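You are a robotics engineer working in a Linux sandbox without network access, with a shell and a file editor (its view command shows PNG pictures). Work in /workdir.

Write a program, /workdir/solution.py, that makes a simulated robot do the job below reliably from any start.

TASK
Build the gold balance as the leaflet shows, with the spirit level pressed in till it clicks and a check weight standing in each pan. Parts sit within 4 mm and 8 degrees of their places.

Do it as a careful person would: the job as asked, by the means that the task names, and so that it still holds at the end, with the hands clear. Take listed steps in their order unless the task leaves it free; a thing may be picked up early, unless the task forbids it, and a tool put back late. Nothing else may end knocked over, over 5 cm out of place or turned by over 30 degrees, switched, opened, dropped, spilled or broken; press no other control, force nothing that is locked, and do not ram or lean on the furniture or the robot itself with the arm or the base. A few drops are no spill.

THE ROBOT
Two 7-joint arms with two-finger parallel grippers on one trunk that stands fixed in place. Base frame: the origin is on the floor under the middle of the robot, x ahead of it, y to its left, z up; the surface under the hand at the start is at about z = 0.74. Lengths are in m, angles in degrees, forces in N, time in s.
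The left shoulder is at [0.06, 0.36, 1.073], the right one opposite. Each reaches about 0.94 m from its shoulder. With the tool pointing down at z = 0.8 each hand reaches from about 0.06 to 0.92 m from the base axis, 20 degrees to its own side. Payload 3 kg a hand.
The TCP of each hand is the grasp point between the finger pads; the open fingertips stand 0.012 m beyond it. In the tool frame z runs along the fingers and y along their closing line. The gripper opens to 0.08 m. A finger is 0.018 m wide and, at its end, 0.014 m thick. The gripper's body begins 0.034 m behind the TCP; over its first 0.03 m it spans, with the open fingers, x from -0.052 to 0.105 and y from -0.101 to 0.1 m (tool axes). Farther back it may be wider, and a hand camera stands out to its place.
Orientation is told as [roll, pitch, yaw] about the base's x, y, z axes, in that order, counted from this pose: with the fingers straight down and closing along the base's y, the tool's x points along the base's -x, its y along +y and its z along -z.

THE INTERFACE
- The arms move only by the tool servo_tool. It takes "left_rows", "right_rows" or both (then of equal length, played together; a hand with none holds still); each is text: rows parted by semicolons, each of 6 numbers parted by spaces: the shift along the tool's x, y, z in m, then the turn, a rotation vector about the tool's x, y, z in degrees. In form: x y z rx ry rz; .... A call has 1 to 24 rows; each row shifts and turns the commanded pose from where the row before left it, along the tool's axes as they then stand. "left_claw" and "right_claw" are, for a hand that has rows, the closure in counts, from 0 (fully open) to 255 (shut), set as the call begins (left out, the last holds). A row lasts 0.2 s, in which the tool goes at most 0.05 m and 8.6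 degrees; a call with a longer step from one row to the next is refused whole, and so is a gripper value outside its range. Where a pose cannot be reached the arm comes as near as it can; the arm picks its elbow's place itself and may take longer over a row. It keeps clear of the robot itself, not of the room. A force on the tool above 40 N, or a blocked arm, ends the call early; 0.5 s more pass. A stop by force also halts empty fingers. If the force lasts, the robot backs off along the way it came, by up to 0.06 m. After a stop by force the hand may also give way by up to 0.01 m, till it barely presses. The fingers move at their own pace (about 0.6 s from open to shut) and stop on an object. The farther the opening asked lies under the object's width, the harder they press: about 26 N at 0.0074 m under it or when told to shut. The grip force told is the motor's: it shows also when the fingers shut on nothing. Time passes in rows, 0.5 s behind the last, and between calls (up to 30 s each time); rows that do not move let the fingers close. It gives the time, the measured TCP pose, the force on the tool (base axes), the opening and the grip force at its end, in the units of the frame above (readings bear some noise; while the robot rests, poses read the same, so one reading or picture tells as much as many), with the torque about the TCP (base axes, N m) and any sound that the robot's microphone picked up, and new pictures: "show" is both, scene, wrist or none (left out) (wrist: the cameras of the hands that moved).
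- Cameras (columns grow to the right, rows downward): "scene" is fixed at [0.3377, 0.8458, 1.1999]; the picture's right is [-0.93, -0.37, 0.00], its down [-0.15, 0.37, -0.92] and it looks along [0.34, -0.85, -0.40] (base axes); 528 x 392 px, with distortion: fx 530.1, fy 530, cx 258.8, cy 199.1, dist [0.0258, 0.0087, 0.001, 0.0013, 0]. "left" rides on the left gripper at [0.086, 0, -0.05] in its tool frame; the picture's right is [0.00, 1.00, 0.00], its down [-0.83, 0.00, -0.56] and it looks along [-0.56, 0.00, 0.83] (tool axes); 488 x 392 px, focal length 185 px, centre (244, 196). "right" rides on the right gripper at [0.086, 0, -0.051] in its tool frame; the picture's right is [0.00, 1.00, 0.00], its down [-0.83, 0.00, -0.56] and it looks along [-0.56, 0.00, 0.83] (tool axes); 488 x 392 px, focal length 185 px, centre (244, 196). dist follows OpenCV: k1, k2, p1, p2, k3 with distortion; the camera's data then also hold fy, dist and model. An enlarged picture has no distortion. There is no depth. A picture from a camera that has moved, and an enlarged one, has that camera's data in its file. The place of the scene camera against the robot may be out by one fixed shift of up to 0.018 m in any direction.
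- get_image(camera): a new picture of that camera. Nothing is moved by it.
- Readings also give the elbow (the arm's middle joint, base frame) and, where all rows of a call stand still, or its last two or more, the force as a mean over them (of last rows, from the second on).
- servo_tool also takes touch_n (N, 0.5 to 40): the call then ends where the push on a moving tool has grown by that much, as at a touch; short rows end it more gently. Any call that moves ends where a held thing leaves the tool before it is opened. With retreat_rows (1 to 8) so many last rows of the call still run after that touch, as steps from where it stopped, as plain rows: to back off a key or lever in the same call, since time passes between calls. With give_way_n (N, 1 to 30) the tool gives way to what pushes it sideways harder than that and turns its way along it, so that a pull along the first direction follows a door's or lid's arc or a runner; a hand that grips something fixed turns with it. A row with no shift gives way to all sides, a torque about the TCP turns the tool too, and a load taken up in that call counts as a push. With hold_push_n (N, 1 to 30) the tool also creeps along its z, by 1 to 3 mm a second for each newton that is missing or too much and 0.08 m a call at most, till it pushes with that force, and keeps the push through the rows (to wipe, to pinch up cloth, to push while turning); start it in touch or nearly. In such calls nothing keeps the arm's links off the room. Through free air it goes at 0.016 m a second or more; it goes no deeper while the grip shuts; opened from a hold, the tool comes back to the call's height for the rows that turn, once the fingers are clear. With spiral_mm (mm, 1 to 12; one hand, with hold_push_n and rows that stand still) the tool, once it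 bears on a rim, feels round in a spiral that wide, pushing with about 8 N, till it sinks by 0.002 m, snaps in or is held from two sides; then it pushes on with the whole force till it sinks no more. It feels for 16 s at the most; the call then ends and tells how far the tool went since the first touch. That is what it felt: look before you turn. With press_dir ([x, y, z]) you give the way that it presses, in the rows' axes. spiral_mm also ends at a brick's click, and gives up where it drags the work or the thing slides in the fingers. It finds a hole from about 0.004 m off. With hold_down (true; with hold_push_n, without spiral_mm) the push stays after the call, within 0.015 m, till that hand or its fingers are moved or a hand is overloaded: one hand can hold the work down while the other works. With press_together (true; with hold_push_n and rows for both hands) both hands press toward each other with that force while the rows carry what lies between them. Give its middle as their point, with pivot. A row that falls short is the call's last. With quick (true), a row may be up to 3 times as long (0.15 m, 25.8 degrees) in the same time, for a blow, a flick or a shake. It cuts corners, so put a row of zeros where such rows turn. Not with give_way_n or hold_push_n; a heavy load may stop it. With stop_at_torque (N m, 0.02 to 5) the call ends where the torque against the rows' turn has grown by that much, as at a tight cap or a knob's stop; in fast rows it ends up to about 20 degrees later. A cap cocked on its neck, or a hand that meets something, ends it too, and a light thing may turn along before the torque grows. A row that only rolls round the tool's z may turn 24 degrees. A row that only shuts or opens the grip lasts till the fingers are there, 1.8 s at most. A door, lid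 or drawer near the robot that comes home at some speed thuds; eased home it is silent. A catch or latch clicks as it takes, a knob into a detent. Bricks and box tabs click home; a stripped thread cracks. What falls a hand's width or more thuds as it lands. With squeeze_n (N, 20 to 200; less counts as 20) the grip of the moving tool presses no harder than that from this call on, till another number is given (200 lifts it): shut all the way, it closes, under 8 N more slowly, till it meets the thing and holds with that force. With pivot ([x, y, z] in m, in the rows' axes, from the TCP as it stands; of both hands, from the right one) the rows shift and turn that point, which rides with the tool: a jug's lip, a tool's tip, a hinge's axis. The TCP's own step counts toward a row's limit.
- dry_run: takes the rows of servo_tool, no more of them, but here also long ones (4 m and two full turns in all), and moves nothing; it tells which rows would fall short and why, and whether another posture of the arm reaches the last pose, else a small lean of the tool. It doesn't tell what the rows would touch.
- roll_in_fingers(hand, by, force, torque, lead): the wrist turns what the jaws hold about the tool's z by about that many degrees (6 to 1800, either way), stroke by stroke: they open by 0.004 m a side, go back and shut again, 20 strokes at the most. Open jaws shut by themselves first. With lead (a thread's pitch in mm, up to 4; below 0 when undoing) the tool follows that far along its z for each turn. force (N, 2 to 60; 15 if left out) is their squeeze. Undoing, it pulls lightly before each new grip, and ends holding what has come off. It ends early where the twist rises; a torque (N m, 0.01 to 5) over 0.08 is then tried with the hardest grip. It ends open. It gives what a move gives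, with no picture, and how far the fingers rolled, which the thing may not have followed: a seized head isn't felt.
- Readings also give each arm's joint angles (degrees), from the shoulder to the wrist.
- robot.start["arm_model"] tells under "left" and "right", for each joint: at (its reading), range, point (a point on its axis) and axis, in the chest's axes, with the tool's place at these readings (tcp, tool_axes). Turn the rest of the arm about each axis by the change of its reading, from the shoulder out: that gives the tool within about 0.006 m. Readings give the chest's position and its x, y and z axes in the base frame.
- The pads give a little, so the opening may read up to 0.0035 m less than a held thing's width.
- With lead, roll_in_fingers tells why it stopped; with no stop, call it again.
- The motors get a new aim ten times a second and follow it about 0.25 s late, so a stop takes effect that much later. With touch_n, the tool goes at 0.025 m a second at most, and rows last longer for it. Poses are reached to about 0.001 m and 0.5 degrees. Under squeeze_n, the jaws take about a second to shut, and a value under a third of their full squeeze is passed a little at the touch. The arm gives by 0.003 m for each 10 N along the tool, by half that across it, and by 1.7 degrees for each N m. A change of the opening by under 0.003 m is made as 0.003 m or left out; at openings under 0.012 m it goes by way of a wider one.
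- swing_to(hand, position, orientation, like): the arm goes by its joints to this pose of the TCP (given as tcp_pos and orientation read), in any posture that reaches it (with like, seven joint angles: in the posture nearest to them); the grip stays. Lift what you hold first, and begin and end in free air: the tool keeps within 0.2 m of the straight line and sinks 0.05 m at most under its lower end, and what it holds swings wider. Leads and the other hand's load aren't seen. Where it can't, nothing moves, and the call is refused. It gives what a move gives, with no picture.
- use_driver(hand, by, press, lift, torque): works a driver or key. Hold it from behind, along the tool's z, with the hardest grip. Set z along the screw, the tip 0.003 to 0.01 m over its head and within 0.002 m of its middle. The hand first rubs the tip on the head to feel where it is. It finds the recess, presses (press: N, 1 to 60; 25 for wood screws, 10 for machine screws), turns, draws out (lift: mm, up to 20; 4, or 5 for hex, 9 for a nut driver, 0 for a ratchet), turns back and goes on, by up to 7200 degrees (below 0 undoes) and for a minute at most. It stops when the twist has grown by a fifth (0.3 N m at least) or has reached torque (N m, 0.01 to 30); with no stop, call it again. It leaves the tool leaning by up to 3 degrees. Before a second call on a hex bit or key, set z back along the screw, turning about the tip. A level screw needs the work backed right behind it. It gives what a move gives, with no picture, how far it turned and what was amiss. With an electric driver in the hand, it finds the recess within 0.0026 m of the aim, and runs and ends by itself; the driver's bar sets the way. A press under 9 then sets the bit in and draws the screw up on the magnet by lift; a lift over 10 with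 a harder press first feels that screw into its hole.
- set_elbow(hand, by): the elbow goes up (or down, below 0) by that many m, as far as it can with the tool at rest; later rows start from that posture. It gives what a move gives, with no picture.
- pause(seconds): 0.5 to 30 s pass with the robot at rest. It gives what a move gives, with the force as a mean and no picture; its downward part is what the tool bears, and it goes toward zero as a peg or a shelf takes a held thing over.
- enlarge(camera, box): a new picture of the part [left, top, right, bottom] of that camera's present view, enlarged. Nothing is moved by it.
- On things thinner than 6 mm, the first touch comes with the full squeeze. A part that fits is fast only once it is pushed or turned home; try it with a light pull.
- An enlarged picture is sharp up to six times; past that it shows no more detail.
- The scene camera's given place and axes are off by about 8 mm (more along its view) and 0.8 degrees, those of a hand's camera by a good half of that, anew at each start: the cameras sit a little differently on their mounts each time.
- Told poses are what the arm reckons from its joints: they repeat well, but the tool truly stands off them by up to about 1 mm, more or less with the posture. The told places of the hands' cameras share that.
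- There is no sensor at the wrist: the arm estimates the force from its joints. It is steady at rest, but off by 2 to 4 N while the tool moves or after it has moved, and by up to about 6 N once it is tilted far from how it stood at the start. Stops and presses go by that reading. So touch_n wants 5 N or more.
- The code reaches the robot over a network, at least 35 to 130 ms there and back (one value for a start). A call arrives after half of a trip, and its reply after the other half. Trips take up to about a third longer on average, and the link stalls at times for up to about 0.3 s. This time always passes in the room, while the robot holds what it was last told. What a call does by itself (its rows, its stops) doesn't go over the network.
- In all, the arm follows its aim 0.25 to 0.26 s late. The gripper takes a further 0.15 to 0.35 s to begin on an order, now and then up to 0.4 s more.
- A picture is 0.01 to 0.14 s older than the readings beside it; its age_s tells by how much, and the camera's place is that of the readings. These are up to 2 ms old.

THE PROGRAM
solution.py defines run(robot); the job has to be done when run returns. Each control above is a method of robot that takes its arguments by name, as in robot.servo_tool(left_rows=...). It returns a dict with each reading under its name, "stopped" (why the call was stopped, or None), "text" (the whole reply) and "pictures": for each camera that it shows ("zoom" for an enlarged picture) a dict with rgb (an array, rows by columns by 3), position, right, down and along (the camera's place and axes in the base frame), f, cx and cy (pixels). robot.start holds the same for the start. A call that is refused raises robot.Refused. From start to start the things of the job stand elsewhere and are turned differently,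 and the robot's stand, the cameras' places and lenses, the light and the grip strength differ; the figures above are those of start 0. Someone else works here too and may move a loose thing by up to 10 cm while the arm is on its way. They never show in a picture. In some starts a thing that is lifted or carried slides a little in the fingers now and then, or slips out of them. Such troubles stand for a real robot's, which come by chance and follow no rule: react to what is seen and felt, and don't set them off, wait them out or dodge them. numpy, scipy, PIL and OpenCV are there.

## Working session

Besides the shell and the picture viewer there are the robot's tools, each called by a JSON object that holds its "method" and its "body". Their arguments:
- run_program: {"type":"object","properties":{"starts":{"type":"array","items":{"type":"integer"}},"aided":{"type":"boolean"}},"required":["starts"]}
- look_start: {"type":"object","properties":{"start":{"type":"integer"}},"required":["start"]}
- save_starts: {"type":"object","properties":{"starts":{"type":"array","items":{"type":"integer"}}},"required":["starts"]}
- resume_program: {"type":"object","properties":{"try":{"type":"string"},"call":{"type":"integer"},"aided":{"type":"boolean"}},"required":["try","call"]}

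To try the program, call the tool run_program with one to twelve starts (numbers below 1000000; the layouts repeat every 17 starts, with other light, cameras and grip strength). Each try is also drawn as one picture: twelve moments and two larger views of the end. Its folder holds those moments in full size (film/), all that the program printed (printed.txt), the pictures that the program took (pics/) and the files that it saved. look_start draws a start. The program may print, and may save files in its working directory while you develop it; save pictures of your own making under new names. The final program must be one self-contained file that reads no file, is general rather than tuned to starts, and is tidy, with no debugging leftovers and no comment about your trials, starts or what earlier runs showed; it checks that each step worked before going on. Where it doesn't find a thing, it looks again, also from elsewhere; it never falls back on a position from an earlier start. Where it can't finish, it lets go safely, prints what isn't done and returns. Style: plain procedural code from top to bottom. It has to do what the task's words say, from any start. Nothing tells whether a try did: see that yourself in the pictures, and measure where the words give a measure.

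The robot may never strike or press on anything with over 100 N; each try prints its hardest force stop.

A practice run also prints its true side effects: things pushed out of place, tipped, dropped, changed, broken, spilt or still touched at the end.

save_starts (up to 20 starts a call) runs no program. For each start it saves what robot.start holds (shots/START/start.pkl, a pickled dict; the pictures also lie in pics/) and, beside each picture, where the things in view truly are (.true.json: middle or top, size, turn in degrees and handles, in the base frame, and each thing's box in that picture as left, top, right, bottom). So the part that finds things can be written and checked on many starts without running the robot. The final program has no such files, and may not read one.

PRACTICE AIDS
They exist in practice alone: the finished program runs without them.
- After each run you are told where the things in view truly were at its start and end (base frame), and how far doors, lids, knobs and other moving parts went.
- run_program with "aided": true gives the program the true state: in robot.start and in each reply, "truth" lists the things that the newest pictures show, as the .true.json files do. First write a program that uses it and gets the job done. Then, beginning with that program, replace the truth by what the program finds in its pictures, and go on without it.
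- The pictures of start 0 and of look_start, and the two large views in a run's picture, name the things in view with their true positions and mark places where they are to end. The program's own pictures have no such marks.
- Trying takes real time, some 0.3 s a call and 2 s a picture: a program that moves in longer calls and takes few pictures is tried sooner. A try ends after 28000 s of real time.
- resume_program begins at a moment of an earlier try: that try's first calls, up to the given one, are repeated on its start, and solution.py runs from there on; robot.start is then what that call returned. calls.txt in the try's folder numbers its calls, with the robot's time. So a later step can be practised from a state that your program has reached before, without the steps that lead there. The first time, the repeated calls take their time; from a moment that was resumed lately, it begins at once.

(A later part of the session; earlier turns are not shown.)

```bash
cd /workdir && cat src/60_plan.py
```

```text
# ---------------------------------------------------------------- planning how to move a part

def spins_of(kind):
    """The turns about its axis that leave a part as it was."""
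    step = 22.5 if SHAPES[kind]['round'] else 180 if kind == 'beam' else 360
    return np.array([turn('z', angle) for angle in np.arange(0, 360, step)])


def tidied(kind, where):
    """The same pose of a part, told with a collar's upper end up and a round part's x pointing downward."""
    if kind == 'collar' and where[2, 2] < 0:
        where = end_for_end(kind, where)
    return where @ turn('z', np.degrees(np.arctan2(-where[2, 1], -where[2, 0])) * SHAPES[kind]['round'])


def opening_for(width):
    return np.clip(width + 10 * MM, 15 * MM, 80 * MM)


def fouling(kind, grips, width):
    """How far the shut fingers would reach into the part where it is wider than at the grip."""
    depths = []
    for some in np.array_split(inv(grips).astype(np.float32), len(grips) // 300 + 1):
        x, y, z = np.moveaxis(apply_each(some, SHAPES[kind]['fine_skin']), 2, 0)
        in_way = (abs(x) < 10 * MM) & (abs(y) > width / 2 + 1 * MM) & (z > -25 * MM)
        depths.append(np.where(in_way, 12.9 * MM - z, 0).max(1))
    return np.maximum(np.concatenate(depths), 0)


def grips_of(kind, where, closing, low, high):
    """Tool poses in the part's frame, with the pads on the area from low to high."""
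    spins = np.arange(0, 360, 22.5 if SHAPES[kind]['round'] else 180)
    sides = [turn('z', spin + 90 * (closing == 'x')) for spin in spins]
    if closing == 'z':
        sides = [turn('x', 90), turn('x', -90)]
    turns = np.array([side @ turn('y', angle) @ DOWN for side in sides for angle in np.arange(0, 360, 5)])
    turns = turns[(where @ turns)[:, 2, 2] < -0.57]
    inset = np.minimum(7 * MM, (high - low) / 2)
    points = grid(low + inset, high - inset, 10 * MM)
    grips = [pose(point) @ one @ pose((0, 0, -3 * MM)) for point in points for one in turns]
    return np.array(grips).reshape(-1, 4, 4)


def purchase(grips, low, high):
    """How long a stretch of the area from low to high lies between the pads, and how far in from their tips."""
    x, _, z = np.moveaxis(apply_each(inv(grips), grid(low, high, 1 * MM)), 2, 0)
    inside = (abs(x) < 8.5 * MM) & (z > -5 * MM) & (z < 11.7 * MM)
    spans = [np.where(inside, along, -1).max(1) - np.where(inside, along, 1).min(1) for along in (x, z)]
    return np.hypot(*spans) * inside.any(1), 12.3 * MM - np.where(inside, z, 1).min(1)


def drawn_back(grips, wheres, by):
    """The grips, moved between the pads so that the tool comes up by that much."""
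    upward = (wheres @ grips)[:, 2, :3] * [1, 0, 1]
    steps = upward * (np.maximum(by, 0) / (upward ** 2).sum(1))[:, None]
    moved = grips.copy()
    moved[:, :3, 3] += np.einsum('nij,nj->ni', grips[:, :3, :3], steps)
    return moved


def obstacle_maps(obstacles, tight=False):
    """Height maps: bare, with the room that the fingers and the hand need, and with the room that they would like."""
    heights = height_map(obstacles)
    rooms = dict(fingers=(1, 0.7), hand=(2, 0.5)) if tight else dict(fingers=(2, 1.5), hand=(6, 3))
    rooms |= {'bare': (0, 0), 'easy fingers': (6, 1), 'easy hand': (18, 12)}
    return {name: widened(heights, beside) + above * MM for name, (beside, above) in rooms.items()}


def own_map(kind, where):
    """The room that the hand needs round the part that it holds."""
    return widened(height_map([(kind, where)], under=0), 6) + 3 * MM


def slid(tools, axis, by):
    """The tools, each moved along one of its own axes."""
    moved = tools.copy()
    moved[:, :3, 3] += tools[:, :3, axis] * np.reshape(by, (-1, 1))
    return moved


def lift_needed(tools, widths, maps, own=0):
    """How far tools must rise for the hand to clear the maps and the part's own, with the fingers shut or open."""
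    fingers = [sunk_by(slid(tools @ side, 1, gaps / 2), SHAPES['finger']['skin'], maps['fingers'])
               for side in finger_poses(0) for gaps in (widths, opening_for(widths))]
    return np.max([*fingers, sunk_by(tools, SHAPES['hand']['skin'], np.maximum(maps['hand'], own))], 0)


def crowding(tools, width, maps):
    """What it costs to come near other things, or near a pose that has failed."""
    costs = ramp(sunk_by(tools, finger_skin(opening_for(width)), maps['easy fingers']), 0, 6 * MM)
    costs += ramp(sunk_by(tools, SHAPES['hand']['skin'], maps['easy hand']), 0, 22 * MM)
    for missed in MISSED:
        costs += 2 * (abs((tools - missed) * [1, 1, 1, 20]).max((1, 2)) < 0.3)
    return costs


def pickups(kind, where, maps):
    """The ways to pick a part up, in sets by hand and grip. A far part may be tipped a little by the shutting jaws."""
    sets, middle = [], SHAPES[kind]['middle']
    own = own_map(kind, where)
    for hand, (number, (closing, *sizes)), tip in itertools.product(HANDS, enumerate(GRIPS[kind]), (0, 9)):
        width, low, high = (np.array(size) * MM for size in sizes)
        outward = (where[:3, 3] - SHOULDER[hand]) * [1, 1, 0]
        if tip and (norm(outward) < 0.76 or closing != 'z'):
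            continue
        taken = where @ pose(middle) @ turn(np.cross(outward, UP) @ where[:3, :3], tip) @ pose(-middle)
        grips = grips_of(kind, taken, closing, low, high)
        grips = grips[np.isfinite(strain(hand, taken @ grips))] if len(grips) else grips
        if not len(grips):
            continue
        grips[:, :3, 3] -= grips[:, :3, 2] * fouling(kind, grips, width)[:, None]
        grips = drawn_back(grips, taken, lift_needed(taken @ grips, width, maps, own))
        costs = strain(hand, taken @ grips) + crowding(taken @ grips, width, maps)
        costs += tip / 3 + 2 * max(number + 1 - EQUAL_GRIPS.get(kind, 1), 0)
        usable = (purchase(grips, low, high)[0] > 3.5 * MM) & np.isfinite(costs)
        if usable.any():
            sets.append(dict(hand=hand, width=width, area=(low, high), taken=taken, own=own, grips=grips[usable],
                             costs=costs[usable]))
    return sets


def tilts_for(kind, grips, most):
    """For each grip, a tilt of the standing part on the rim of its foot that lets the tool lean less."""
    pointing = grips[:, :3, 2]
    angles = np.clip(np.degrees(np.arccos(np.clip(-pointing[:, 2:], -1, 1))) - 30, 0, most)
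    rims = unit(pointing * [1, 1, 0]) * 0.45 * SHAPES[kind]['size'][0]
    turns = Rotation.from_rotvec(unit(np.cross(UP, rims)) * angles, degrees=True)
    tilts = np.tile(np.eye(4), (len(grips), 1, 1))
    tilts[:, :3, :3], tilts[:, :3, 3] = turns.as_matrix(), rims - turns.apply(rims)
    return tilts


def plans_for(kind, sets, goal, depth, maps):
    """Ways to take a part to the goal in one of the grips, cheapest first.

    Into a deep hole it may slide the last bit, and on a level spot a squat one may be let go tilted."""
    plans, goals, own = [], goal @ spins_of(kind), own_map(kind, goal)
    most_tilt = SELF_RIGHTING.get(kind, 0) if not depth and goal[2, 2] > 0.99 else 0
    for way in sets:
        hand, width = way['hand'], way['width']
        grips = np.repeat(way['grips'], len(goals), 0)
        tilts = np.repeat(tilts_for(kind, way['grips'], most_tilt), len(goals), 0)
        ends = np.tile(goals, (len(way['grips']), 1, 1)) @ tilts
        costs = np.repeat(way['costs'], len(goals)) + 1.5 * strain(hand, ends @ grips) + 5 * (1 - tilts[:, 2, 2])
        best = np.argsort(costs)[:min(3000, np.isfinite(costs).sum())]
        if not len(best):
            continue
        grips, tilts, ends, costs = grips[best], tilts[best], ends[best], costs[best]
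        lifts = lift_needed(ends @ grips, width, maps, own)
        shorts = np.clip(lifts - 3 * MM, 0, 6 * MM) * (depth > 25 * MM)
        grips = drawn_back(grips, ends, lifts - shorts)
        held, inset = purchase(grips, *way['area'])
        costs += 3 * ramp(held, 12 * MM, 3 * MM) ** 2 + 3 * ramp(inset, 5 * MM, 0) ** 2 + shorts / (6 * MM)
        best = np.flatnonzero(held > 3.5 * MM)[:600]
        if not len(best):
            continue
        grips, tilts, ends, costs, shorts = grips[best], tilts[best], ends[best], costs[best], shorts[best]
        clear = lift_needed(way['taken'] @ grips, width, maps, way['own']) < 0.5 * MM
        clear &= fouling(kind, grips, width) < 0.3 * MM
        costs += crowding(raised(ends @ grips, shorts), width, maps)
        costs += norm(grips[:, :3, 3] - SHAPES[kind]['middle'], axis=1) / 0.04
        plans += [dict(hand=hand, width=width, pick=way['taken'] @ grips[i], grip=grips[i], goal=ends[i], depth=depth,
                       short=shorts[i], tilt=tilts[i], cost=costs[i]) for i in np.flatnonzero(clear)]
    return sorted(plans, key=lambda plan: plan['cost'])


def first_in_reach(robot, part, plans):
    """The cheapest plan for a part that the arm can follow; one like a plan that it can't isn't tried."""
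    refused, heights = [], skyline(part) if plans else None
    for plan in plans:
        hand, pick, place = plan['hand'], plan['pick'], plan['goal'] @ plan['grip']
        if any(hand == other and abs(ends - [pick, place]).max() < 0.3 for other, ends in refused):
            continue
        start = shifted(pick, plan.get('out', 0))
        there = route_to(hand, AIM[hand], start, riders(0.08), heights) + [pick, start] * ('out' in plan)
        onward = route_to(hand, start, place, riders(plan['width'], part, inv(plan['grip'])), heights)
        if in_reach(robot, hand, there + onward):
            return plan
        refused.append((hand, np.array([pick, place])))
        if len(refused) == 12:
            break
    return None


def free_spots(heights, near, radius, shun):
    """Bare, level spots on the board and the marble with that much room, nearest to a point first."""
    board = FIXTURES['board']
    spots = apply(board, grid((-0.175, -0.33, 0), (0.035, 0.33, 0), 15 * MM))
    cells, room = cells_of(spots), int(radius / MM)
    spots[:, 2] = height_map(FIXTURES.items())[cells]
    highest, lowest = widened(heights, room)[cells], -widened(-heights, room)[cells]
    free = np.maximum(highest - spots[:, 2], spots[:, 2] - lowest) < 0.5 * MM
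    free &= np.minimum(abs(spots[:, 2] - board[2, 3]), abs(spots[:, 2] - board[2, 3] - BOARD_TOP * MM)) < 2 * MM
    holes = [(seat_pose(name)[:3, 3], radius + 10 * MM) for name in SEATS if SEATS[name][1] == 'base']
    for place, distance in holes + shun:
        free &= norm((spots - place)[:, :2], axis=1) > distance
    chosen = []
    for spot in sorted(spots[free], key=lambda spot: norm(spot - near)):
        if all(norm(spot - other) > 50 * MM for other in chosen):
            chosen.append(spot)
    return chosen


def open_ground(part, seat, heights, radius, shun):
    """Free spots where both hands get at a part well."""
    near = np.array([min(FIXTURES['board'][0, 3] - 0.14, 0.6), (seat[1, 3] + part['pose'][1, 3]) / 4, seat[2, 3]])
    return free_spots(heights, near, radius, [(part['pose'][:3, 3], 25 * MM), *shun])


def stopovers(part, seat, heights, shun):
    """Poses in which a part can be left to be gripped anew, each with its depth: upright ones and lying ones."""
    kind, board, size = part['kind'], FIXTURES['board'], SHAPES[part['kind']]['size']
    upright, lying = [], []
    if kind not in ('carrier', 'pointer', 'plate'):
        spots = open_ground(part, seat, heights, norm(size[:2]) / 2 + 5 * MM, shun)
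        spots = spots[:4] + [spot for spot in spots[4:] if spot[2] > board[2, 3] - 5 * MM][:3]
        upright = [(pose(spot, board[:3, :3]), 0) for spot in spots]
    for place, depth in holder_places(kind):
        empty = heights[cells_of(place[:3, 3])] < place[2, 3] + depth + 3 * MM
        if empty and all(norm((place[:3, 3] - spot)[:2]) > gap for spot, gap in [(part['pose'][:3, 3], 5 * MM), *shun]):
            upright.append((place, depth))
    rests = sorted((rest for rest in RESTS[kind] if abs(rest[2, 2]) < 0.3),
                   key=lambda rest: -rest[2, :3] @ part['pose'][2, :3])[:2 if kind == 'pillar' else 1]
    spots = open_ground(part, seat, heights, max(size) / 2 + 10 * MM, shun)
    spots, headings = [spot for spot in spots if spot[2] < board[2, 3] - 5 * MM][:4], (90, -90, 135, -135, 180, 45, -45)
    if kind == 'plate':
        spots, headings = apply(board, np.array(PERCHES) * MM), (180, 0)
    for spot, rest, heading in itertools.product(spots, rests, headings):
        yaw = heading - np.degrees(np.arctan2(rest[1, 2], rest[0, 2]))
        place = poses_at(kind, spot[None], rest, [yaw], 'bulk' if kind == 'plate' else 'middle')
        place = raised(place, sunk_by(place, SHAPES[kind]['fine_skin'], heights))[0]
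        if apply(place, SHAPES[kind]['skin'])[:, 2].min() < spot[2] + 2 * MM:
            lying.append((place, 0))
    return upright, lying


def way_aside(robot, part, name, sets, maps, shun):
    """A plan that takes the part to a stopover from which it can get to its seat, or None."""
    kind, seat, depth = part['kind'], seat_pose(name), SEATS[name][3] * MM
    upright, lying = stopovers(part, seat, maps['bare'], shun)
    onward = [stop for stop in upright if plans_for(kind, pickups(kind, stop[0], maps), seat, depth, maps)]
    for stop in onward + lying:
        plans = plans_for(kind, sets, *stop, maps)
        further = pickups(kind, stop[0], maps) if plans else []
        goals = [(seat, depth)] + onward * int(stop[0][2, 2] < 0.9) if further else []
        if any(first_in_reach(robot, part, plans_for(kind, further, *goal, maps)) for goal in goals):
            if plan := first_in_reach(robot, part, plans):
                return plan
    return None


def next_move(robot, part, name, direct=True, shun=(), without=(), tight=False):
    """A plan that takes the part to its seat or else to a stopover, away from the (place, distance) to shun; or None.

    It may be asked what would be without some other parts."""
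    kind, parent, _, depth = SEATS[name]
    maps = obstacle_maps(things(part, *without), tight)
    sets = pickups(kind, part['pose'], maps)
    if not sets:
        return None
    plan = direct and first_in_reach(robot, part, plans_for(kind, sets, seat_pose(name), depth * MM, maps))
    if plan:
        return plan | dict(part=part, onto=parent)
    plan = way_aside(robot, part, name, sets, maps, shun)
    return plan and plan | dict(part=part, onto=None)


# ---------------------------------------------------------------- planning how to fetch a part that lies awkwardly

def tool_turns(heading):
    """Attitudes of the tool, all round and at many leans; with whether its jaws are level."""
    angles = np.array(list(itertools.product(heading + np.arange(0, 360, 15), range(-60, 61, 10), range(-40, 41, 20))))
    turns = np.tile(np.eye(4), (len(angles), 1, 1))
    turns[:, :3, :3] = Rotation.from_euler('ZYX', angles, degrees=True).as_matrix() @ DOWN[:3, :3]
    return turns, angles[:, 2] == 0


def spans_between(kind, grips, depth):
    """For each grip, from where to where the part reaches along the closing line, in the fingers' way to that depth."""
    spans = []
    for some in np.array_split(inv(grips).astype(np.float32), len(grips) // 300 + 1):
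        x, y, z = np.moveaxis(apply_each(some, SHAPES[kind]['fine_skin']), 2, 0)
        between_jaws = (abs(x) < 9.5 * MM) & (z > -34 * MM) & (z < depth)
        spans.append([np.where(between_jaws, y, 0.1).min(1), np.where(between_jaws, y, -0.1).max(1)])
    return np.hstack(spans)


def overturning(kind, tilts):
    """What it costs to leave a part tilted that far, given the cosines."""
    return np.maximum(np.degrees(np.arccos(np.clip(tilts, -1, 1))) - OVERTURNED.get(kind, 100), 0) / 4


def catches(hand, part, maps):
    """Ways to catch hold of a part with jaws that may first turn it into line: tool poses, widths and costs."""
    kind, where, shape = part['kind'], part['pose'], SHAPES[part['kind']]
    longest = 1 if kind == 'beam' else 2
    turns, level = tool_turns(np.degrees(np.arctan2(where[1, longest], where[0, longest])))
    x, y, z = abs(turns[:, :3, 1] @ where[:3, :3]).T
    skews = np.degrees(np.arccos(np.minimum(np.maximum(np.hypot(x, y) if shape['round'] else np.maximum(x, y), z), 1)))
    alongs = np.linspace(-0.3, 0.3, 5) * shape['size'][longest] if shape['size'][longest] > 40 * MM else [0]
    lengthwise = y if kind == 'beam' else z
    gentle = np.minimum(lengthwise, np.sqrt(abs(1 - lengthwise ** 2))) * shape['size'][longest] < 24 * MM
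    picks = itertools.product(np.flatnonzero(gentle & (level | (skews < 12))), alongs, (-5 * MM, 0, 5 * MM))
    index, alongs, asides = np.array(list(picks)).T
    tools, points = turns[index.astype(int)], apply(where, shape['bulk']) + np.outer(alongs, where[:3, longest])
    tools[:, :3, 3] = points + asides[:, None] * unit(np.cross(tools[:, :3, 1], UP)) - 3 * MM * tools[:, :3, 2]
    best_tilts = np.arccos(np.clip(-tools[:, :3, 2] @ where[:3, 2], -1, 1)) - np.radians(50)
    costs = strain(hand, tools, 61) + (skews[index.astype(int)] / 20) ** 2 + 3 * abs(alongs) / max(shape['size'])
    costs += overturning(kind, np.cos(np.maximum(best_tilts, 0)))
    tools, points, costs = (values[np.isfinite(costs)] for values in (tools, points, costs))
    if not len(tools):
        return []
    for _ in range(2):
        low, high = spans_between(kind, inv(where) @ tools, np.inf)
        tools, widths = slid(tools, 1, (low + high) / 2), high - low
        tools = raised(tools, np.maximum(lift_needed(tools, widths, maps, own_map(kind, where)), 0))
    low, high = spans_between(kind, inv(where) @ tools, 11 * MM)
    x, _, z = np.einsum('ni,nij->jn', points - tools[:, :3, 3], tools[:, :3, :3])
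    margins = np.minimum(9 * MM - abs(x), 12.3 * MM - z)
    costs += 4 * ramp(margins, 5 * MM, 0) ** 2 + crowding(tools, 20 * MM, maps)
    usable = (abs(high - low - widths) < 1 * MM) & (margins > 0.5 * MM) & (widths > 0) & (widths < 73 * MM)
    return [(costs[i], hand, tools[i], widths[i]) for i in np.flatnonzero(usable)]


def overhang_maps(parts):
    """The heights of the underside and of the top of some parts, with the room that the hand needs."""
    underside, top = (widened(height_map([(part['kind'], flip @ part['pose']) for part in parts], under=0), 4) + 3 * MM
                      for flip in (pose(2 * UP, np.diag([1, 1, -1])), np.eye(4)))
    return 2 - underside, top


def way_out(part, tool, width, maps, underside, top, own):
    """A shift, up or back, that takes the tool from the part to where it can go straight up; or None."""
    hand, load = riders(opening_for(width)), apply(inv(tool) @ part['pose'], SHAPES[part['kind']]['skin'])
    for direction in (UP, -tool[:3, 2], unit(-tool[:3, 2] * [1, 1, 0.3])):
        shifts = np.outer(10 * MM * np.arange(12), direction)
        tools = np.array([shifted(tool, shift) for shift in shifts])
        cloud = apply_each(tools, np.r_[hand, load])
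        heights, cells = cloud[..., 2], cells_of(cloud)
        snags = sunk_by(tools, load, maps['bare'])
        blocked = ((heights > underside[cells]) & (heights < top[cells])).any(1) | (snags > max(snags[0], 0) + 3 * MM)
        blocked |= sunk_by(tools, hand, maps['fingers']) > 0.5 * MM
        free = (heights > top[cells]).all(1) & (sunk_by(tools, hand, own) < -10 * MM) & (np.cumsum(blocked) == 0)
        if free.any():
            return shifts[free.argmax()]
    return None


def release(hand, part, tool, width, spots, maps):
    """The best pose to let go of a caught part in, over one of the spots: as it lay, or tipped back; and its cost."""
    kind, hold = part['kind'], inv(tool) @ part['pose']
    turns = tool_turns(0)[0]
    ups = (turns @ hold)[:, 2, :3]
    costs = overturning(kind, ups[:, 2]) + np.degrees(np.arccos(np.clip(ups @ part['pose'][2, :3], -1, 1))) / 20
    tools, costs = np.tile(turns, (len(spots), 1, 1)), np.tile(costs, len(spots))
    tools[:, :3, 3] = np.repeat(spots, len(turns), 0) - tools[:, :3, :3] @ apply(hold, SHAPES[kind]['middle'])
    costs += strain(hand, tools) + np.repeat(np.arange(len(spots)), len(turns)) / 4
    tools = raised(tools, sunk_by(tools @ hold, SHAPES[kind]['skin'], height_map([], under=spots[0][2])))
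    costs[sunk_by(tools @ hold, SHAPES[kind]['skin'], maps['easy fingers']) > 3 * MM] = np.inf
    best = np.argsort(costs)[:300]
    tools = tools[best]
    falls = np.maximum(lift_needed(tools, width, maps), 0)
    costs = costs[best] + falls / (4 * MM) + crowding(raised(tools, falls), width, maps)
    return raised(tools, falls)[costs.argmin()] @ hold, costs.min()


def fetching_move(robot, part, name, shun=()):
    """A plan that draws a part out from where it lies and leaves it in the open; or None."""
    upper = [SEATED[seat] for seat in SEATED if SEATS[seat][1] != 'base']
    floor, maps = obstacle_maps(things(part, *upper), tight=True), obstacle_maps(things(part))
    layers = floor, *overhang_maps(upper), own_map(part['kind'], part['pose'])
    size = SHAPES[part['kind']]['size']
    spots = open_ground(part, seat_pose(name), maps['bare'], max(size) / 2 + 14 * MM, shun) if max(size) < 0.1 else []
    spots = spots or open_ground(part, seat_pose(name), maps['bare'], 20 * MM, shun)
    spots, plans = [spot for spot in spots if spot[2] < FIXTURES['board'][2, 3] - 5 * MM][:7], []
    ways = [way for hand in HANDS for way in catches(hand, part, floor)] if spots else []
    for cost, hand, tool, width in sorted(ways, key=lambda way: way[0]):
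        if any(hand == plan['hand'] and abs(plan['pick'] - tool).max() < 0.3 for plan in plans):
            continue
        if (out := way_out(part, tool, width, *layers)) is not None:
            goal, more = release(hand, part, tool, width, spots, maps)
            plans.append(dict(hand=hand, width=width, pick=tool, grip=inv(part['pose']) @ tool, goal=goal, depth=0,
                              short=0, tilt=np.eye(4), cost=cost + more, part=part, onto=None, out=out))
        if len(plans) == 10:
            break
    plans.sort(key=lambda plan: plan['cost'])
    return first_in_reach(robot, part, [plan for plan in plans if plan['cost'] < 99])


def pickup_cost(kind, where, maps):
    return min((way['costs'].min() for way in pickups(kind, where, maps)), default=np.inf)


def free_run(part, way, heights):
    """Shifts along a direction, as far as the part can slide there and stays well on the table."""
    shifts = np.outer(10 * MM * np.arange(28), way)
    sunk = sunk_by(np.array([shifted(part['pose'], shift) for shift in shifts]), SHAPES[part['kind']]['skin'], heights)
    x, y, _ = apply(inv(FIXTURES['base']), middle_of(part) + shifts).T
    outside = np.maximum(np.maximum(abs(x + 0.01) - 0.17, abs(y) - 0.36), 0)
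    return shifts[np.cumsum((sunk > sunk[0] + 1.5 * MM) | (sunk < sunk[0] - 10 * MM) | (outside > outside[0])) == 0]


def pushers(hand, part, shifts, maps, band):
    """For each shift, the best pose behind the part from which shut fingers can push it that far, and its cost.

    Their tips keep within a band of the part's height, given as two shares."""
    kind, where, way = part['kind'], part['pose'], unit(shifts[-1])
    skin, bulk = apply(where, SHAPES[kind]['skin']), apply(where, SHAPES[kind]['bulk'])
    low, high = skin[:, 2].min() + np.ptp(skin[:, 2]) * np.array(band)
    turns, level = tool_turns(np.degrees(np.arctan2(way[1], way[0])))
    tools, gaps = np.repeat(turns[level], 3, 0), np.tile([13 * MM, 18 * MM, 24 * MM], level.sum())
    tools[:, :3, 3] = bulk + np.outer(((skin - bulk) @ way).min() - gaps, way) - 12 * MM * tools[:, :3, 2]
    tools = raised(tools, low - apply_each(tools, finger_skin(0))[..., 2].min(1))
    costs = strain(hand, tools) + 8 * abs((way @ tools[:, :3, :2]).prod(1)) + gaps / 0.02
    lifts = np.maximum(sunk_by(tools, riders(0), widened(height_map([(kind, where)], under=0), 2)), 0)
    best = []
    for shift in shifts:
        tools, costs, lifts = (values[np.isfinite(costs) & (lifts < high - low)] for values in (tools, costs, lifts))
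        if not len(tools):
            break
        moved = pose(shift) @ tools
        lifts = np.maximum(lifts, sunk_by(moved, finger_skin(0), maps['fingers']))
        lifts = np.maximum(lifts, sunk_by(moved, SHAPES['hand']['skin'], maps['hand']))
        totals = costs + strain(hand, moved) + np.where(lifts < high - low, 2 * lifts / (high - low), np.inf)
        best.append((raised(tools, lifts)[totals.argmin()], totals.min()))
    return best


def pushing_move(robot, part):
    """A plan that pushes a part to where it can be picked up, or that rolls an overturned beam back; or None."""
    kind, where, maps = part['kind'], part['pose'], obstacle_maps(things(part))
    overturned = kind == 'beam' and where[2, 2] < -0.3
    upright = turned_onto(where, 2, UP) if overturned else where
    ways = [(FIXTURES['base'] @ turn('z', heading))[:3, 0] for heading in range(0, 360, 15)]
    tries = [(way, (0, 0.6), (3, 6, 10, 14, 18, 22, 27)) for way in ways]
    tries += [(-unit(where[:3, 2] * [1, 1, 0]), (0.7, 0.85), (4,))] * int(overturned)
    plans = []
    for way, band, lengths in tries:
        shifts = free_run(part, way, maps['bare'])
        for hand in HANDS if len(shifts) > lengths[0] else ():
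            for count, (tool, cost) in enumerate(pushers(hand, part, shifts, maps, band)):
                if count in lengths and np.isfinite(cost):
                    plans.append(dict(hand=hand, part=part, tool=tool, shift=shifts[count], rolls=band[0] > 0,
                                      cost=cost + count / 10 + crowding(tool[None], 0, maps)[0]))
    plans = sorted(plans, key=lambda plan: plan['cost'])[:60]
    for plan in plans:
        end = set_down(kind, shifted(upright, plan['shift'])[None], maps['bare'])[0]
        plan['cost'] += -20 if plan['rolls'] else 1.5 * pickup_cost(kind, end, maps)
    for plan in sorted((plan for plan in plans if plan['cost'] < 99), key=lambda plan: plan['cost'])[:8]:
        route = route_to(plan['hand'], AIM[plan['hand']], plan['tool'], riders(0), skyline())
        if in_reach(robot, plan['hand'], route + [shifted(plan['tool'], plan['shift'])]):
            return plan
    return None


# ---------------------------------------------------------------- choosing the next move

def seat_of(kind):
    """The name of the first empty seat for a kind of part."""
    return next(name for name in SEATS if SEATS[name][0] == kind and name not in SEATED)


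def room_making_move(robot, part, name):
    """A plan that takes away a loose part which keeps the hand from this one or from its seat; or None."""
    places = np.array([part['pose'][:3, 3], seat_pose(name)[:3, 3]])
    gaps = [norm((places - other['pose'][:3, 3])[:, :2], axis=1).min() - max(SHAPES[other['kind']]['size'])
            for other in LOOSE]
    near = [LOOSE[index] for index in np.argsort(gaps) if gaps[index] < 0.08 and LOOSE[index] is not part]
    for count, other in enumerate(near, 1):
        if next_move(robot, part, name, without=near[:count]):
            seat, shun = seat_of(other['kind']), [(place, 0.125) for place in places]
            return next_move(robot, other, seat, False, shun) or fetching_move(robot, other, seat, shun)
    return None


def plan_for_step(robot, parts, name, direct=True, shun=()):
    """The next move toward a step: of one of its parts, of something in the way, with little room, or into the open."""
    ways = [*(functools.partial(next_move, robot, part, name, direct, shun) for part in parts),
            functools.partial(room_making_move, robot, parts[0], name),
            *(functools.partial(next_move, robot, part, name, direct, shun, tight=True) for part in parts),
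            *(functools.partial(fetching_move, robot, part, name, shun) for part in parts)]
    return next(filter(None, (way() for way in ways)), None)


def seats_in_the_way(robot, part, name):
    """The seats that must be emptied again, last first, to get at a part that lies under the balance."""
    built, seats = dict(SEATED), [seat for seat in reversed(SEATS) if seat in SEATED and SEATS[seat][0] != 'level']
    for count, seat in enumerate(seats, 1):
        del SEATED[seat]
        if plan_for_step(robot, [part], name, False, clear_of_balance()):
            break
    else:
        count = 0
    SEATED.update(built)
    return seats[:count]


def clear_of_balance():
    """The (place, distance) to shun when a part is left out of the way."""
    return [(FIXTURES['base'][:3, 3], 0.13)]


def gets_hemmed_in(part):
    """Whether the parts that are set in before this one would make it much harder to pick up."""
    kind, names = part['kind'], list(SEATS)
    before = [(SEATS[name][0], seat_pose(name)) for name in names[:names.index(seat_of(kind))]]
    now, later = (pickup_cost(kind, part['pose'], obstacle_maps([*FIXTURES.items(), *built])) for built in ([], before))
    return later > max(now + 1.5, 3)
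```

```bash
cd /workdir && cat src/70_work.py
```

```text
# ---------------------------------------------------------------- finding the job

def calibrate(robot, hand, wide_views):
    """Finds how the hand's camera sits, from views of the marble. Gives where that hand sees the base, or None."""
    base = FIXTURES['base']
    point = apply(base, np.array([-10, 45 * SIDE[hand], 0]) * MM)
    over_parts = np.full(MAP_SIZE, table_height() + 0.1, np.float32)
    views = [view for view in wide_views if view['hand'] == hand and in_picture(view, project(view, point))]
    angles = [(-70, 12, 0), (-75, 0, 0), (0, 0, -16), (0, 22, 0), (0, 0, 16), (85, 0, 0), (0, 0, 0)]
    for extra in (0, 12):
        for twist, lean, roll in angles:
            tool, cost = viewpoint(hand, point, twist + extra, over_parts, lean, roll)
            if np.isfinite(cost) and travel(robot, hand, tool, settle=4):
                views.insert(0, view_of(robot, hand, point, 75 * MM))
        height, misfit = solve_mount(views, base)
        guess = raised(base, height - base[2, 3])
        seen, quality = fit('base', guess, views, slack=(8, 8, 0.05, 0.01, 0.01, 2), reaches=(8, 4, 2, 1, 0.6))
        dev_note('calib', hand, height, misfit, quality, MOUNT_FIX[hand], seen, len(views))  #dev
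        if misfit < 0.4 * MM and quality > 0.25:
            return seen
    return None


def follow_board(views):
    """If the views show that the board has been moved, notes it for all that is on it. Gives the move."""
    old, board = FIXTURES['board'], find_board(views)
    if board is None or norm((board - old)[:2, 3]) + 0.3 * abs(board - old)[0, 1] < 12 * MM:
        return np.eye(4)
    guess = raised(board, old[2, 3] - board[2, 3])
    base = fit('base', guess, views, slack=(8, 8, 0.05, 0.01, 0.01, 2), reaches=(8, 4, 2, 1))[0]
    shift = base @ inv(FIXTURES['base'])
    FIXTURES.update(base=shift @ FIXTURES['base'], board=shift @ old)
    for part in LOOSE + list(SEATED.values()):
        off_middle = abs(apply(inv(old), part['pose'][:3, 3]) - SHAPES['board']['middle'])
        if (off_middle < SHAPES['board']['size'] / 2)[:2].all():
            part['pose'] = shift @ part['pose']
    dev_note('BOARD MOVED', shift)  #dev
    return shift


def find_job(robot):
    """Finds the board and the base, and calibrates both cameras there. Gives wide views of the table, or None."""
    for hand in HANDS:
        AIM[hand] = tool_pose(hand)
        LENS[hand] = make_view(hand, robot.start['pictures'][hand])
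        LENS[hand]['mount'] = inv(AIM[hand]) @ LENS[hand]['told']
    for _ in range(3):
        views = survey(robot)
        board = find_board(views)
        if board is not None:
            break
    else:
        return None
    FIXTURES.update(base=board, board=board)
    left, right = (calibrate(robot, hand, views) for hand in HANDS)
    if left is None or right is None:
        return None
    FIXTURES['base'] = left @ nudge(six_of(inv(left) @ right) / 2)
    for hand, seen in zip(HANDS, (left, right)):
        ARM_FIX[hand] = FIXTURES['base'][:3, 3] - seen[:3, 3]
        AIM[hand] = shifted(AIM[hand], ARM_FIX[hand])
    FIXTURES['board'] = fit('board', FIXTURES['base'], views, slack=(1, 1, 0.01, 0.01, 0.01, 0.3))[0]
    return views


def middle_of(part):
    return apply(part['pose'], SHAPES[part['kind']]['middle'])


def is_loose(part):
    return any(other is part for other in LOOSE)


def forget(part):
    LOOSE[:] = [other for other in LOOSE if other is not part]


def is_printed(part):
    """Whether what was taken for a part lies in the leaflet's sheet, and so is only a drawing."""
    x, y, z = apply(inv(FIXTURES['leaflet']) @ part['pose'], SHAPES[part['kind']]['skin']).T
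    return ((x > -10 * MM) & (abs(y) < SHAPES['leaflet']['size'][1] / 2) & (z < 0)).mean() > 0.25


def locate(robot, part, again=True):
    """Looks at a loose part closely and notes what and where it is, or forgets it if it isn't there."""
    kind, where, merit, looked_at = part['kind'], part['pose'], 0, middle_of(part)
    guesses = [(kind, where)] + [(kind, seat) for seat, _ in open_seats(kind) if norm((seat - where)[:2, 3]) < 15 * MM]
    views, cover = look_at(robot, kind, where, (-60, 0, 60), part.get('hand')), things(part)
    if views and 'hand' in part:
        kind, where, merit = best_fit(guesses, views, close_maps(views, looked_at), cover)
    if views and merit < 0.52:
        alike = next(group for group in LOOK_ALIKES if kind in group)
        kind, where, merit = identify([kind for kind in alike if kind in kinds_left()], guesses, views, cover)
    dev_located(guesses[0], kind, where, merit, views)  #dev
    part.update(kind=kind, pose=tidied(kind, where), margin=merit - LEAST_MERIT[MATERIAL[kind]])
    if again and part['margin'] > -0.1 and norm(middle_of(part) - looked_at) > 22 * MM:
        return locate(robot, part, False)
    there = part['margin'] > 0 and not is_printed(part)
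    twins = [other for other in LOOSE if other is not part and norm(middle_of(other) - middle_of(part)) < 6 * MM]
    for gone in twins if there else [part]:
        forget(gone)
    return there


def steps_left():
    return [name for name in SEATS if name not in SEATED]


def kinds_left():
    return collections.Counter(SEATS[name][0] for name in steps_left())


def missing_kinds():
    return sorted((kinds_left() - collections.Counter(part['kind'] for part in LOOSE)).elements())


def new_parts(kinds, views, ruled_out, on_balance):
    """Parts of these kinds, not known so far, that wide views seem to show: on the table, or also on what is built."""
    maps = [search_maps(view) for view in views]
    FIXTURES['leaflet'] = find_leaflet(maps)[0]
    for kind, where in things():
        if kind not in ('base', 'board'):
            explain_away(maps, kind, where)
    heights = ground_map([(part['kind'], part['pose']) for part in SEATED.values() if on_balance])
    area = np.repeat(FIXTURES['base'][:2, 3], 2) + WORK_AREA
    found = find_parts(kinds, maps, heights, area, ruled_out + [middle_of(part) for part in LOOSE])
    dev_found(found)  #dev
    return [dict(kind=kind, pose=where) for kind, where, _ in found]


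def drop_surplus():
    """Forgets the loose parts that fitted worst, where there are more of a kind than the kit holds."""
    wanted = kinds_left()
    for part in sorted(LOOSE, key=lambda part: -part['margin']):
        wanted[part['kind']] -= 1
        if wanted[part['kind']] < 0:
            forget(part)


def take_stock(robot, attempts, views=None, doubted=()):
    """Searches the table, from other places each time, till all loose parts are known; in these views first.

    For parts that are doubted, or that fit poorly when found, it looks for better ones."""
    ruled_out = []
    for attempt in range(attempts):
        kinds = missing_kinds() + [part['kind'] for part in doubted if attempt < 3 and is_loose(part)]
        if not kinds:
            break
        if attempt == 3:
            alike = [kind for group in LOOK_ALIKES for kind in group if set(group) & set(kinds)]
            LOOSE[:] = [part for part in LOOSE if part['kind'] not in alike]
            kinds, ruled_out = missing_kinds(), ruled_out[1:]
        if attempt or views is None:
            views = survey(robot)
            follow_board(views)
        parts = new_parts(kinds, views, ruled_out, on_balance=attempt == 2)
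        LOOSE.extend(parts)
        for part in sorted(parts, key=lambda part: middle_of(part)[1]):
            place = middle_of(part)
            if not is_loose(part) or not locate(robot, part):
                ruled_out.append(place)
        drop_surplus()
        doubted = [*doubted, *(part for part in parts if is_loose(part) and part['margin'] < 0.11)]
    UNSEEN[:] = missing_kinds()


# ---------------------------------------------------------------- handling a part

def holds(hand, width):
    lost = 'left the tool' in (READINGS['stopped'] or '')
    return not lost and max(width - 5 * MM, 0.8 * MM) < READINGS[hand + '_grip_width'] < width + 2 * MM


def let_go(robot, hand, width, out):
    move(robot, {hand: []}, settle=2, opening=opening_for(width))
    move(robot, {hand: [shifted(AIM[hand], out)]})


def close_on(robot, hand, part, tool, width, out):
    """Takes the open fingers in to the tool pose and shuts them; beside a flat part they feel for the ground first."""
    move(robot, {hand: [tool]}, settle=2, touch_n=8)
    if (tool_pose(hand) - tool)[:3, 3] @ unit(out) > 2.5 * MM:
        return
    top = apply(part['pose'], SHAPES[part['kind']]['skin'])[:, 2].max()
    if top - apply(tool, finger_skin(width))[:, 2].min() < 3 * MM:
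        move(robot, {hand: [raised(tool, -6 * MM)]}, touch_n=6)
        move(robot, {hand: [raised(tool_pose(hand), 0.3 * MM)]}, settle=2)
    move(robot, {hand: []}, settle=2, opening=0)


def pick_up(robot, plan):
    """Takes the part in the planned grip. Gives its pose in the tool's frame, or None if it wasn't got."""
    hand, part, width, tool = plan['hand'], plan['part'], plan['width'], plan['pick']
    kind, planned = part['kind'], part['pose']
    rise = sunk_by(tool[None], finger_skin(width), widened(height_map([(kind, planned)]), 10))[0] + 20 * MM
    out = plan.get('out', rise * UP)
    if not travel(robot, hand, shifted(tool, out), opening=opening_for(width)):
        MISSED.append(tool)
        return None
    view = view_of(robot, hand, middle_of(part), max(40 * MM, 0.5 * max(SHAPES[kind]['size']) + 15 * MM))
    where, quality = fit(kind, planned, [view], things(part), (0.7, 0.7, 0.2, 0.5, 0.5, 0.5), reaches=(1.5, 1, 0.6))
    dev_note('pregrasp@%d' % view['n'], kind, quality, (where - planned)[:3, 3] / MM)  #dev
    if quality < 0.45 and not part.get('checked'):
        part['checked'] = True
        return None
    if quality > 0.3:
        part['pose'], tool = where, where @ inv(planned) @ tool
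    close_on(robot, hand, part, tool, width, out)
    miss = six_of(inv(tool_pose(hand)) @ tool)
    dev_note('grasped', READINGS[hand + '_grip_width'] / MM, width / MM, miss[:3] / MM)  #dev
    if 'out' in plan:
        plan['width'] = min(width, READINGS[hand + '_grip_width'] + 1 * MM)
    if holds(hand, plan['width']):
        return nudge(miss * [1, 0, 1, 0, 1, 0]) @ inv(plan['grip'])
    MISSED.append(tool)
    let_go(robot, hand, width, out)
    return None


def seen_in_hand(kind, view, tool, hold):
    """The held part's pose in the tool's frame, as the view shows it: as gripped, sagged, or slid any way."""
    pads = tool @ pose((0, 0, 5 * MM)) @ turn('y', np.degrees(np.arctan2(-tool[2, 0], -tool[2, 2])))
    middle, reaches, fits = SHAPES[kind]['middle'], (6, 4, 2.5, 1.5, 1, 0.6), []
    for slack, first, doubt in [((0.7, 0.3, 0.5, 0.5, 1.5, 0.5), 3, 0), ((0.7, 0.3, 4, 0.5, 10, 0.5), 0, 0.07),
                                ((4, 0.3, 6, 0.5, 12, 0.5), 0, 0.13)]:
        where, quality = fit(kind, tool @ hold, [view], (), slack, reaches[first:], pads)
        rise = (apply(where, middle) - apply(tool @ hold, middle))[2]
        fits.append((quality - doubt - 0.1 * (rise > 2 * MM), where))
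    dev_hand(kind, tool, hold, fits)  #dev
    return inv(tool) @ max(fits, key=lambda entry: entry[0])[1]


def seen_shift(part, parent, view, held):
    """How far the view shows the thing that the part goes on from where it was thought to be; None if not at all."""
    kind, where = ('base', FIXTURES['base']) if parent == 'base' else (SEATED[parent]['kind'], SEATED[parent]['pose'])
    cover = [(other, place) for other, place in things(part) if place is not where] + [(part['kind'], held)]
    slack = (1, 1, 0.05, 0.05, 0.05, 0.2) if kind != 'beam' else (0.7, 0.7, 0.1, 2, 0.1, 0.5)
    seen, quality = fit(kind, where, [view], cover, slack, reaches=(2, 1.2, 0.7))
    dev_note('parent', kind, quality, (seen - where)[:3, 3] / MM)  #dev
    return seen @ inv(where) if quality > 0.28 else None


def lower_into(robot, hand, tool, depth, short):
    """Lowers the held part till it sits, feeling for the hole if it bears on the rim. Gives whether it got down."""
    limit = tool[2, 3] + short + min(4 * MM, 0.75 * depth or 4 * MM)
    if move(robot, {hand: [raised(tool, depth + 3 * MM)]}, settle=2, touch_n=8) and READINGS[hand + '_grip_width'] < MM:
        return False
    lag = np.clip((AIM[hand] - tool_pose(hand))[:3, 3], -1 * MM, 1 * MM) * [1, 1, 0]
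    way = [shifted(raised(tool, height), lag) for height in (depth + 1.5 * MM, short or -4 * MM)]
    move(robot, {hand: way}, settle=1, touch_n=6)
    dev_note('lowered', (tool_pose(hand) - tool)[:3, 3] / MM, READINGS[hand + '_ft_force'])  #dev
    on_rim = depth and tool_pose(hand)[2, 3] > limit and 'out of reach' not in READINGS['text']
    if on_rim and READINGS[hand + '_grip_width'] > MM:
        move(robot, {hand: []}, settle=2, hold_push_n=9, spiral_mm=4, press_dir=(-AIM[hand][2, :3]).tolist())
        dev_note('SPIRAL', (tool_pose(hand) - tool)[:3, 3] / MM, READINGS[hand + '_ft_force'])  #dev
    return tool_pose(hand)[2, 3] < limit


def way_back(plan):
    """A plan that takes the held part back to where it was."""
    kind, where = plan['part']['kind'], plan['part']['pose']
    homes = holder_places(kind) + open_seats(kind)
    depth = next((depth for place, depth in homes if norm((place - where)[:3, 3]) < 8 * MM), 0)
    return plan | dict(goal=where, depth=depth, short=0, tilt=np.eye(4), onto=None)


def leave(robot, plan, hold):
    """Lets go, and notes where the part should be now. Gives whether it was still in the hand."""
    hand, part = plan['hand'], plan['part']
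    where, kept = tool_pose(hand) @ hold, holds(hand, plan['width'])
    if kept:
        where = raised(where @ inv(plan['tilt']), -plan['short'])
    else:
        dev_note('DROPPED', READINGS[hand + '_grip_width'] / MM, where)  #dev
        print(f"The {part['kind']} slipped out of the fingers.")
        where = set_down(part['kind'], where[None], height_map(things(part)))[0]
    part.update(pose=where, hand=hand, checked=False)
    let_go(robot, hand, plan['width'], 20 * MM * UP)
    return kept


def put_down(robot, plan, hold):
    """Carries the held part to the plan's goal, or back if it won't go there. Gives whether it stayed in the hand."""
    hand, part, width, back = plan['hand'], plan['part'], plan['width'], way_back(plan)
    kind = part['kind']
    for attempt in range(5):
        arrived = travel(robot, hand, raised(plan['goal'] @ inv(hold), plan['depth'] + 14 * MM), part, hold)
        if not holds(hand, width):
            break
        if arrived or plan is back:
            tool, goal = tool_pose(hand), plan['goal']
            middle = apply(tool @ hold, SHAPES[kind]['middle'])
            view = view_of(robot, hand, middle - 15 * MM * UP, max(45 * MM, max(SHAPES[kind]['size']) / 2 + 25 * MM))
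            hold = seen_in_hand(kind, view, tool, hold)
            shift = seen_shift(part, plan['onto'], view, tool @ hold) if plan['onto'] else np.eye(4)
            if shift is None and not attempt:
                shift = follow_board(survey(robot, opening=None))
                plan, back = (way | dict(goal=shift @ way['goal']) for way in (plan, back))
                continue
            seen = goal if shift is None else pose(apply(shift, goal[:3, 3]), goal[:3, :3])
            if lower_into(robot, hand, seen @ inv(hold), plan['depth'], plan['short']) or not holds(hand, width):
                break
        if plan is not back and attempt >= (2 if arrived else 1):
            dev_note('TAKING BACK')  #dev
            MISSED.append(plan['goal'] @ inv(hold))
            plan = back
    return leave(robot, plan, hold)


def draw_out(robot, plan, hold):
    """Draws a caught part out the way the hand came and leaves it at the plan's goal. Gives whether it got there."""
    hand, tool, lifted = plan['hand'], plan['goal'] @ inv(hold), raised(AIM[plan['hand']], 3 * MM)
    if move(robot, {hand: [lifted, shifted(lifted, plan['out'])]}, touch_n=10):
        MISSED.append(plan['pick'])
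        plan['part']['pose'] = tool_pose(hand) @ hold
        let_go(robot, hand, plan['width'], (lifted - AIM[hand])[:3, 3] + plan['out'])
        return False
    if travel(robot, hand, raised(tool, 20 * MM), plan['part'], hold):
        move(robot, {hand: [tool]}, settle=1, touch_n=6)
    return leave(robot, plan, hold)


def carry_out(robot, plan):
    """Moves a part as planned, then looks where it is; and at the balance, if the part fell near that."""
    dev_plan(plan['part'], plan)  #dev
    part, hold = plan['part'], pick_up(robot, plan)
    fell = hold is not None and not (draw_out if 'out' in plan else put_down)(robot, plan, hold)
    x, y, _ = apply(inv(FIXTURES['base']), middle_of(part))
    locate(robot, part)
    if fell and abs(x) < 0.07 and abs(y) < 0.16:
        inspect(robot)


def push(robot, plan):
    """Pushes a part along the ground as planned, then looks where it is."""
    hand, part, tool, way = plan['hand'], plan['part'], plan['tool'], unit(plan['shift'])
    dev_note('PUSH', part['kind'], hand, plan['cost'], tool, plan['shift'] / MM)  #dev
    MISSED.append(tool)
    rise = sunk_by(tool[None], finger_skin(0.08), skyline())[0] + 16 * MM
    if travel(robot, hand, raised(tool, rise), settle=4, opening=0):
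        move(robot, {hand: [tool]}, settle=1, touch_n=8)
        start = raised(tool_pose(hand), 0.5 * MM)
        if start[2, 3] < tool[2, 3] + 3 * MM:
            move(robot, {hand: [start, shifted(start, plan['shift'])]}, settle=1, touch_n=12)
            gone = (tool_pose(hand) - start)[:3, 3] @ way
            part.update(pose=shifted(part['pose'], max(gone - 5 * MM, 0) * way), hand=hand, checked=False)
        clear = shifted(AIM[hand], -min(3 * MM, norm((AIM[hand] - start)[:2, 3])) * way)
        move(robot, {hand: [clear, raised(clear, rise)]})
    locate(robot, part)


def level_clicked():
    return any('snap' in sound or 'click' in sound for sound in HEARD)


def press_home(robot, part):
    """Presses the level down with the shut fingertips till it clicks."""
    top = apply(part['pose'], SHAPES['level']['size'] * UP)
    hand, heights = max(HANDS, key=lambda hand: SIDE[hand] * top[1]), widened(height_map(things(part)), 12)
    twists = np.arange(-90, 91, 15)
    tools = stances(hand, np.tile(top + 12.3 * MM * UP, (len(twists), 1)), np.zeros((len(twists), 3)), twists)
    nearness = ramp(sunk_by(tools, SHAPES['hand']['skin'], heights), -0.015, 0.01)
    tool = tools[np.argmin(strain(hand, tools) + 20 * nearness)]
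    travel(robot, hand, raised(tool, 10 * MM), settle=4, opening=0)
    for force in (20, 27):
        move(robot, {hand: [raised(tool, -25 * MM)]}, touch_n=force)
        move(robot, {hand: [raised(tool, 4 * MM)]})
        if level_clicked():
            break
    move(robot, {hand: [raised(tool, 30 * MM)]})


# ---------------------------------------------------------------- the steps

def sits(part, name):
    """Whether a part is in its place."""
    seat, mouth = seat_pose(name), SEATS[name][3] * MM * UP
    turned = min(np.degrees(norm(rotation_vector(inv(seat) @ part['pose'] @ spin))) for spin in spins_of(part['kind']))
    if SHAPES[part['kind']]['round']:
        turned = degrees_between(part['pose'][:3, 2], UP)
    gap = apply(part['pose'], mouth) - apply(seat, mouth)
    if norm(gap) < 0.03: dev_note('off seat', name, gap / MM, turned)  #dev
    return norm(gap[:2]) < 3.5 * MM and -4 * MM < gap[2] < 2.8 * MM and turned < 7.5


def settled(part, name):
    """Notes a part as seated, with its axes the way of its seat's."""
    part['pose'] = max(part['pose'] @ spins_of(part['kind']), key=lambda where: where[:3, 1] @ seat_pose(name)[:3, 1])
    forget(part)
    SEATED[name] = part


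def inspect(robot, names=SEATS):
    """Looks where the parts that lie loosely on the balance are now; those that no longer sit are loose again."""
    covered = [SEATS[name][1] for name in SEATED if SEATS[name][0] == 'pan']
    for name in [name for name in names if name in SEATED and SEATS[name][1] != 'base' and name not in covered]:
        part = SEATED[name]
        views = look_at(robot, part['kind'], part['pose'], (-40, 40), part.get('hand'))
        where, quality = fit(part['kind'], part['pose'], views, things(part), (1.5, 1.5, 1, 3, 3, 3))
        dev_note('inspected', name, quality, (where - part['pose'])[:3, 3] / MM)  #dev
        if quality > 0.3 and sits(part | dict(pose=where), name):
            part['pose'] = where
            continue
        LOOSE.append(SEATED.pop(name))
        if locate(robot, part) and sits(part, name):
            settled(part, name)
        else:
            print(f'The {name} has come off its seat.')


def loose_parts(robot, name):
    """The loose parts that would do for a step, nearest to its seat first. Parts that have gone are searched for."""
    kind = SEATS[name][0]
    if not any(part['kind'] == kind for part in LOOSE):
        take_stock(robot, 5)
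    elif missing_kinds() != UNSEEN:
        take_stock(robot, 3)
    parts = [part for part in LOOSE if part['kind'] == kind]
    return sorted(parts, key=lambda part: norm(middle_of(part) - seat_pose(name)[:3, 3]))


def dig_out(robot, part, name):
    """Takes the balance apart till a part under it can be fetched, and fetches that. Gives whether it came to that."""
    seats, shun = seats_in_the_way(robot, part, name), clear_of_balance() + [(middle_of(part), 0.11)]
    dev_note('DIG', seats)  #dev
    for seat in seats:
        if seat not in SEATED:
            return False
        LOOSE.append(upper := SEATED.pop(seat))
        for _ in range(3):
            if is_loose(upper) and sits(upper, seat) and (plan := plan_for_step(robot, [upper], seat, False, shun)):
                carry_out(robot, plan)
        if is_loose(upper) and sits(upper, seat):
            return False
    for _ in range(4 if seats else 0):
        if is_loose(part) and norm(middle_of(part) - shun[-1][0]) < 40 * MM:
            if plan := plan_for_step(robot, [part], name, False, shun):
                carry_out(robot, plan)
    return bool(seats)


def rescue(robot, part, name):
    """The last resorts for a part that no grip gets at. Gives whether there was one."""
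    plan = pushing_move(robot, part)
    if plan:
        push(robot, plan)
    return bool(plan) or dig_out(robot, part, name)


def work_on(robot, name, counts):
    """Does the next thing toward a step, counting how it goes. Gives whether it is worth going on."""
    parts = loose_parts(robot, name)
    if not parts:
        return False
    if not sits(parts[0], name):
        regrip = counts['direct'] == 3
        plan = plan_for_step(robot, parts, name, direct=not regrip)
        counts['direct'] = 0 if regrip else counts['direct'] + bool(plan and plan['onto'])
        if plan:
            carry_out(robot, plan)
            if plan['onto'] and not sits(plan['part'], name):
                inspect(robot, [plan['onto']])
        elif counts['recounts'] and counts['rescues'] < 5 and rescue(robot, parts[0], name):
            counts['rescues'] += 1
        else:
            dev_plan(parts[0], None)  #dev
            counts['stuck'] += 1
            locate(robot, parts[0])
    elif SEATS[name][0] == 'level' and counts['presses'] < (1 if level_clicked() else 3):
        counts['presses'] += 1
        press_home(robot, parts[0])
        locate(robot, parts[0])
    else:
        settled(parts[0], name)
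        dev_note('STEP', name, READINGS['t'])  #dev
        return True
    counts['moves'] += 1
    if counts['moves'] == 7 or counts['stuck'] == 1 and not counts['recounts']:
        counts['recounts'] += 1
        take_stock(robot, 2, doubted=parts)
    return counts['moves'] < 16 and counts['stuck'] < 3


def gather_early(robot):
    """Fetches those parts to the front that the growing balance would hem in."""
    for part in list(LOOSE):
        for _ in range(3):
            if not is_loose(part) or not gets_hemmed_in(part):
                break
            if plan := plan_for_step(robot, [part], seat_of(part['kind']), False, clear_of_balance()):
                carry_out(robot, plan)


def build(robot):
    """Does the steps in their order, looks the balance over, and does again what has come undone."""
    counts = collections.defaultdict(collections.Counter)
    for _ in range(3):
        while steps_left():
            if not work_on(robot, steps_left()[0], counts[steps_left()[0]]):
                return
        inspect(robot)
        if not steps_left():
            return


def run(robot):
    """Finds the job, builds the balance, takes the hands clear and tells how it went."""
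    READINGS.update(robot.start)
    views = find_job(robot)
    if views:
        take_stock(robot, 4, views)
        gather_early(robot)
        build(robot)
    else:
        print('The base was not found.')
    for hand in HANDS:
        park(robot, hand)
    if not level_clicked():
        print('The spirit level was not heard to click.')
    print('Not set in: ' + ', '.join(steps_left()) + '.' if steps_left() else 'The balance is built.')
```

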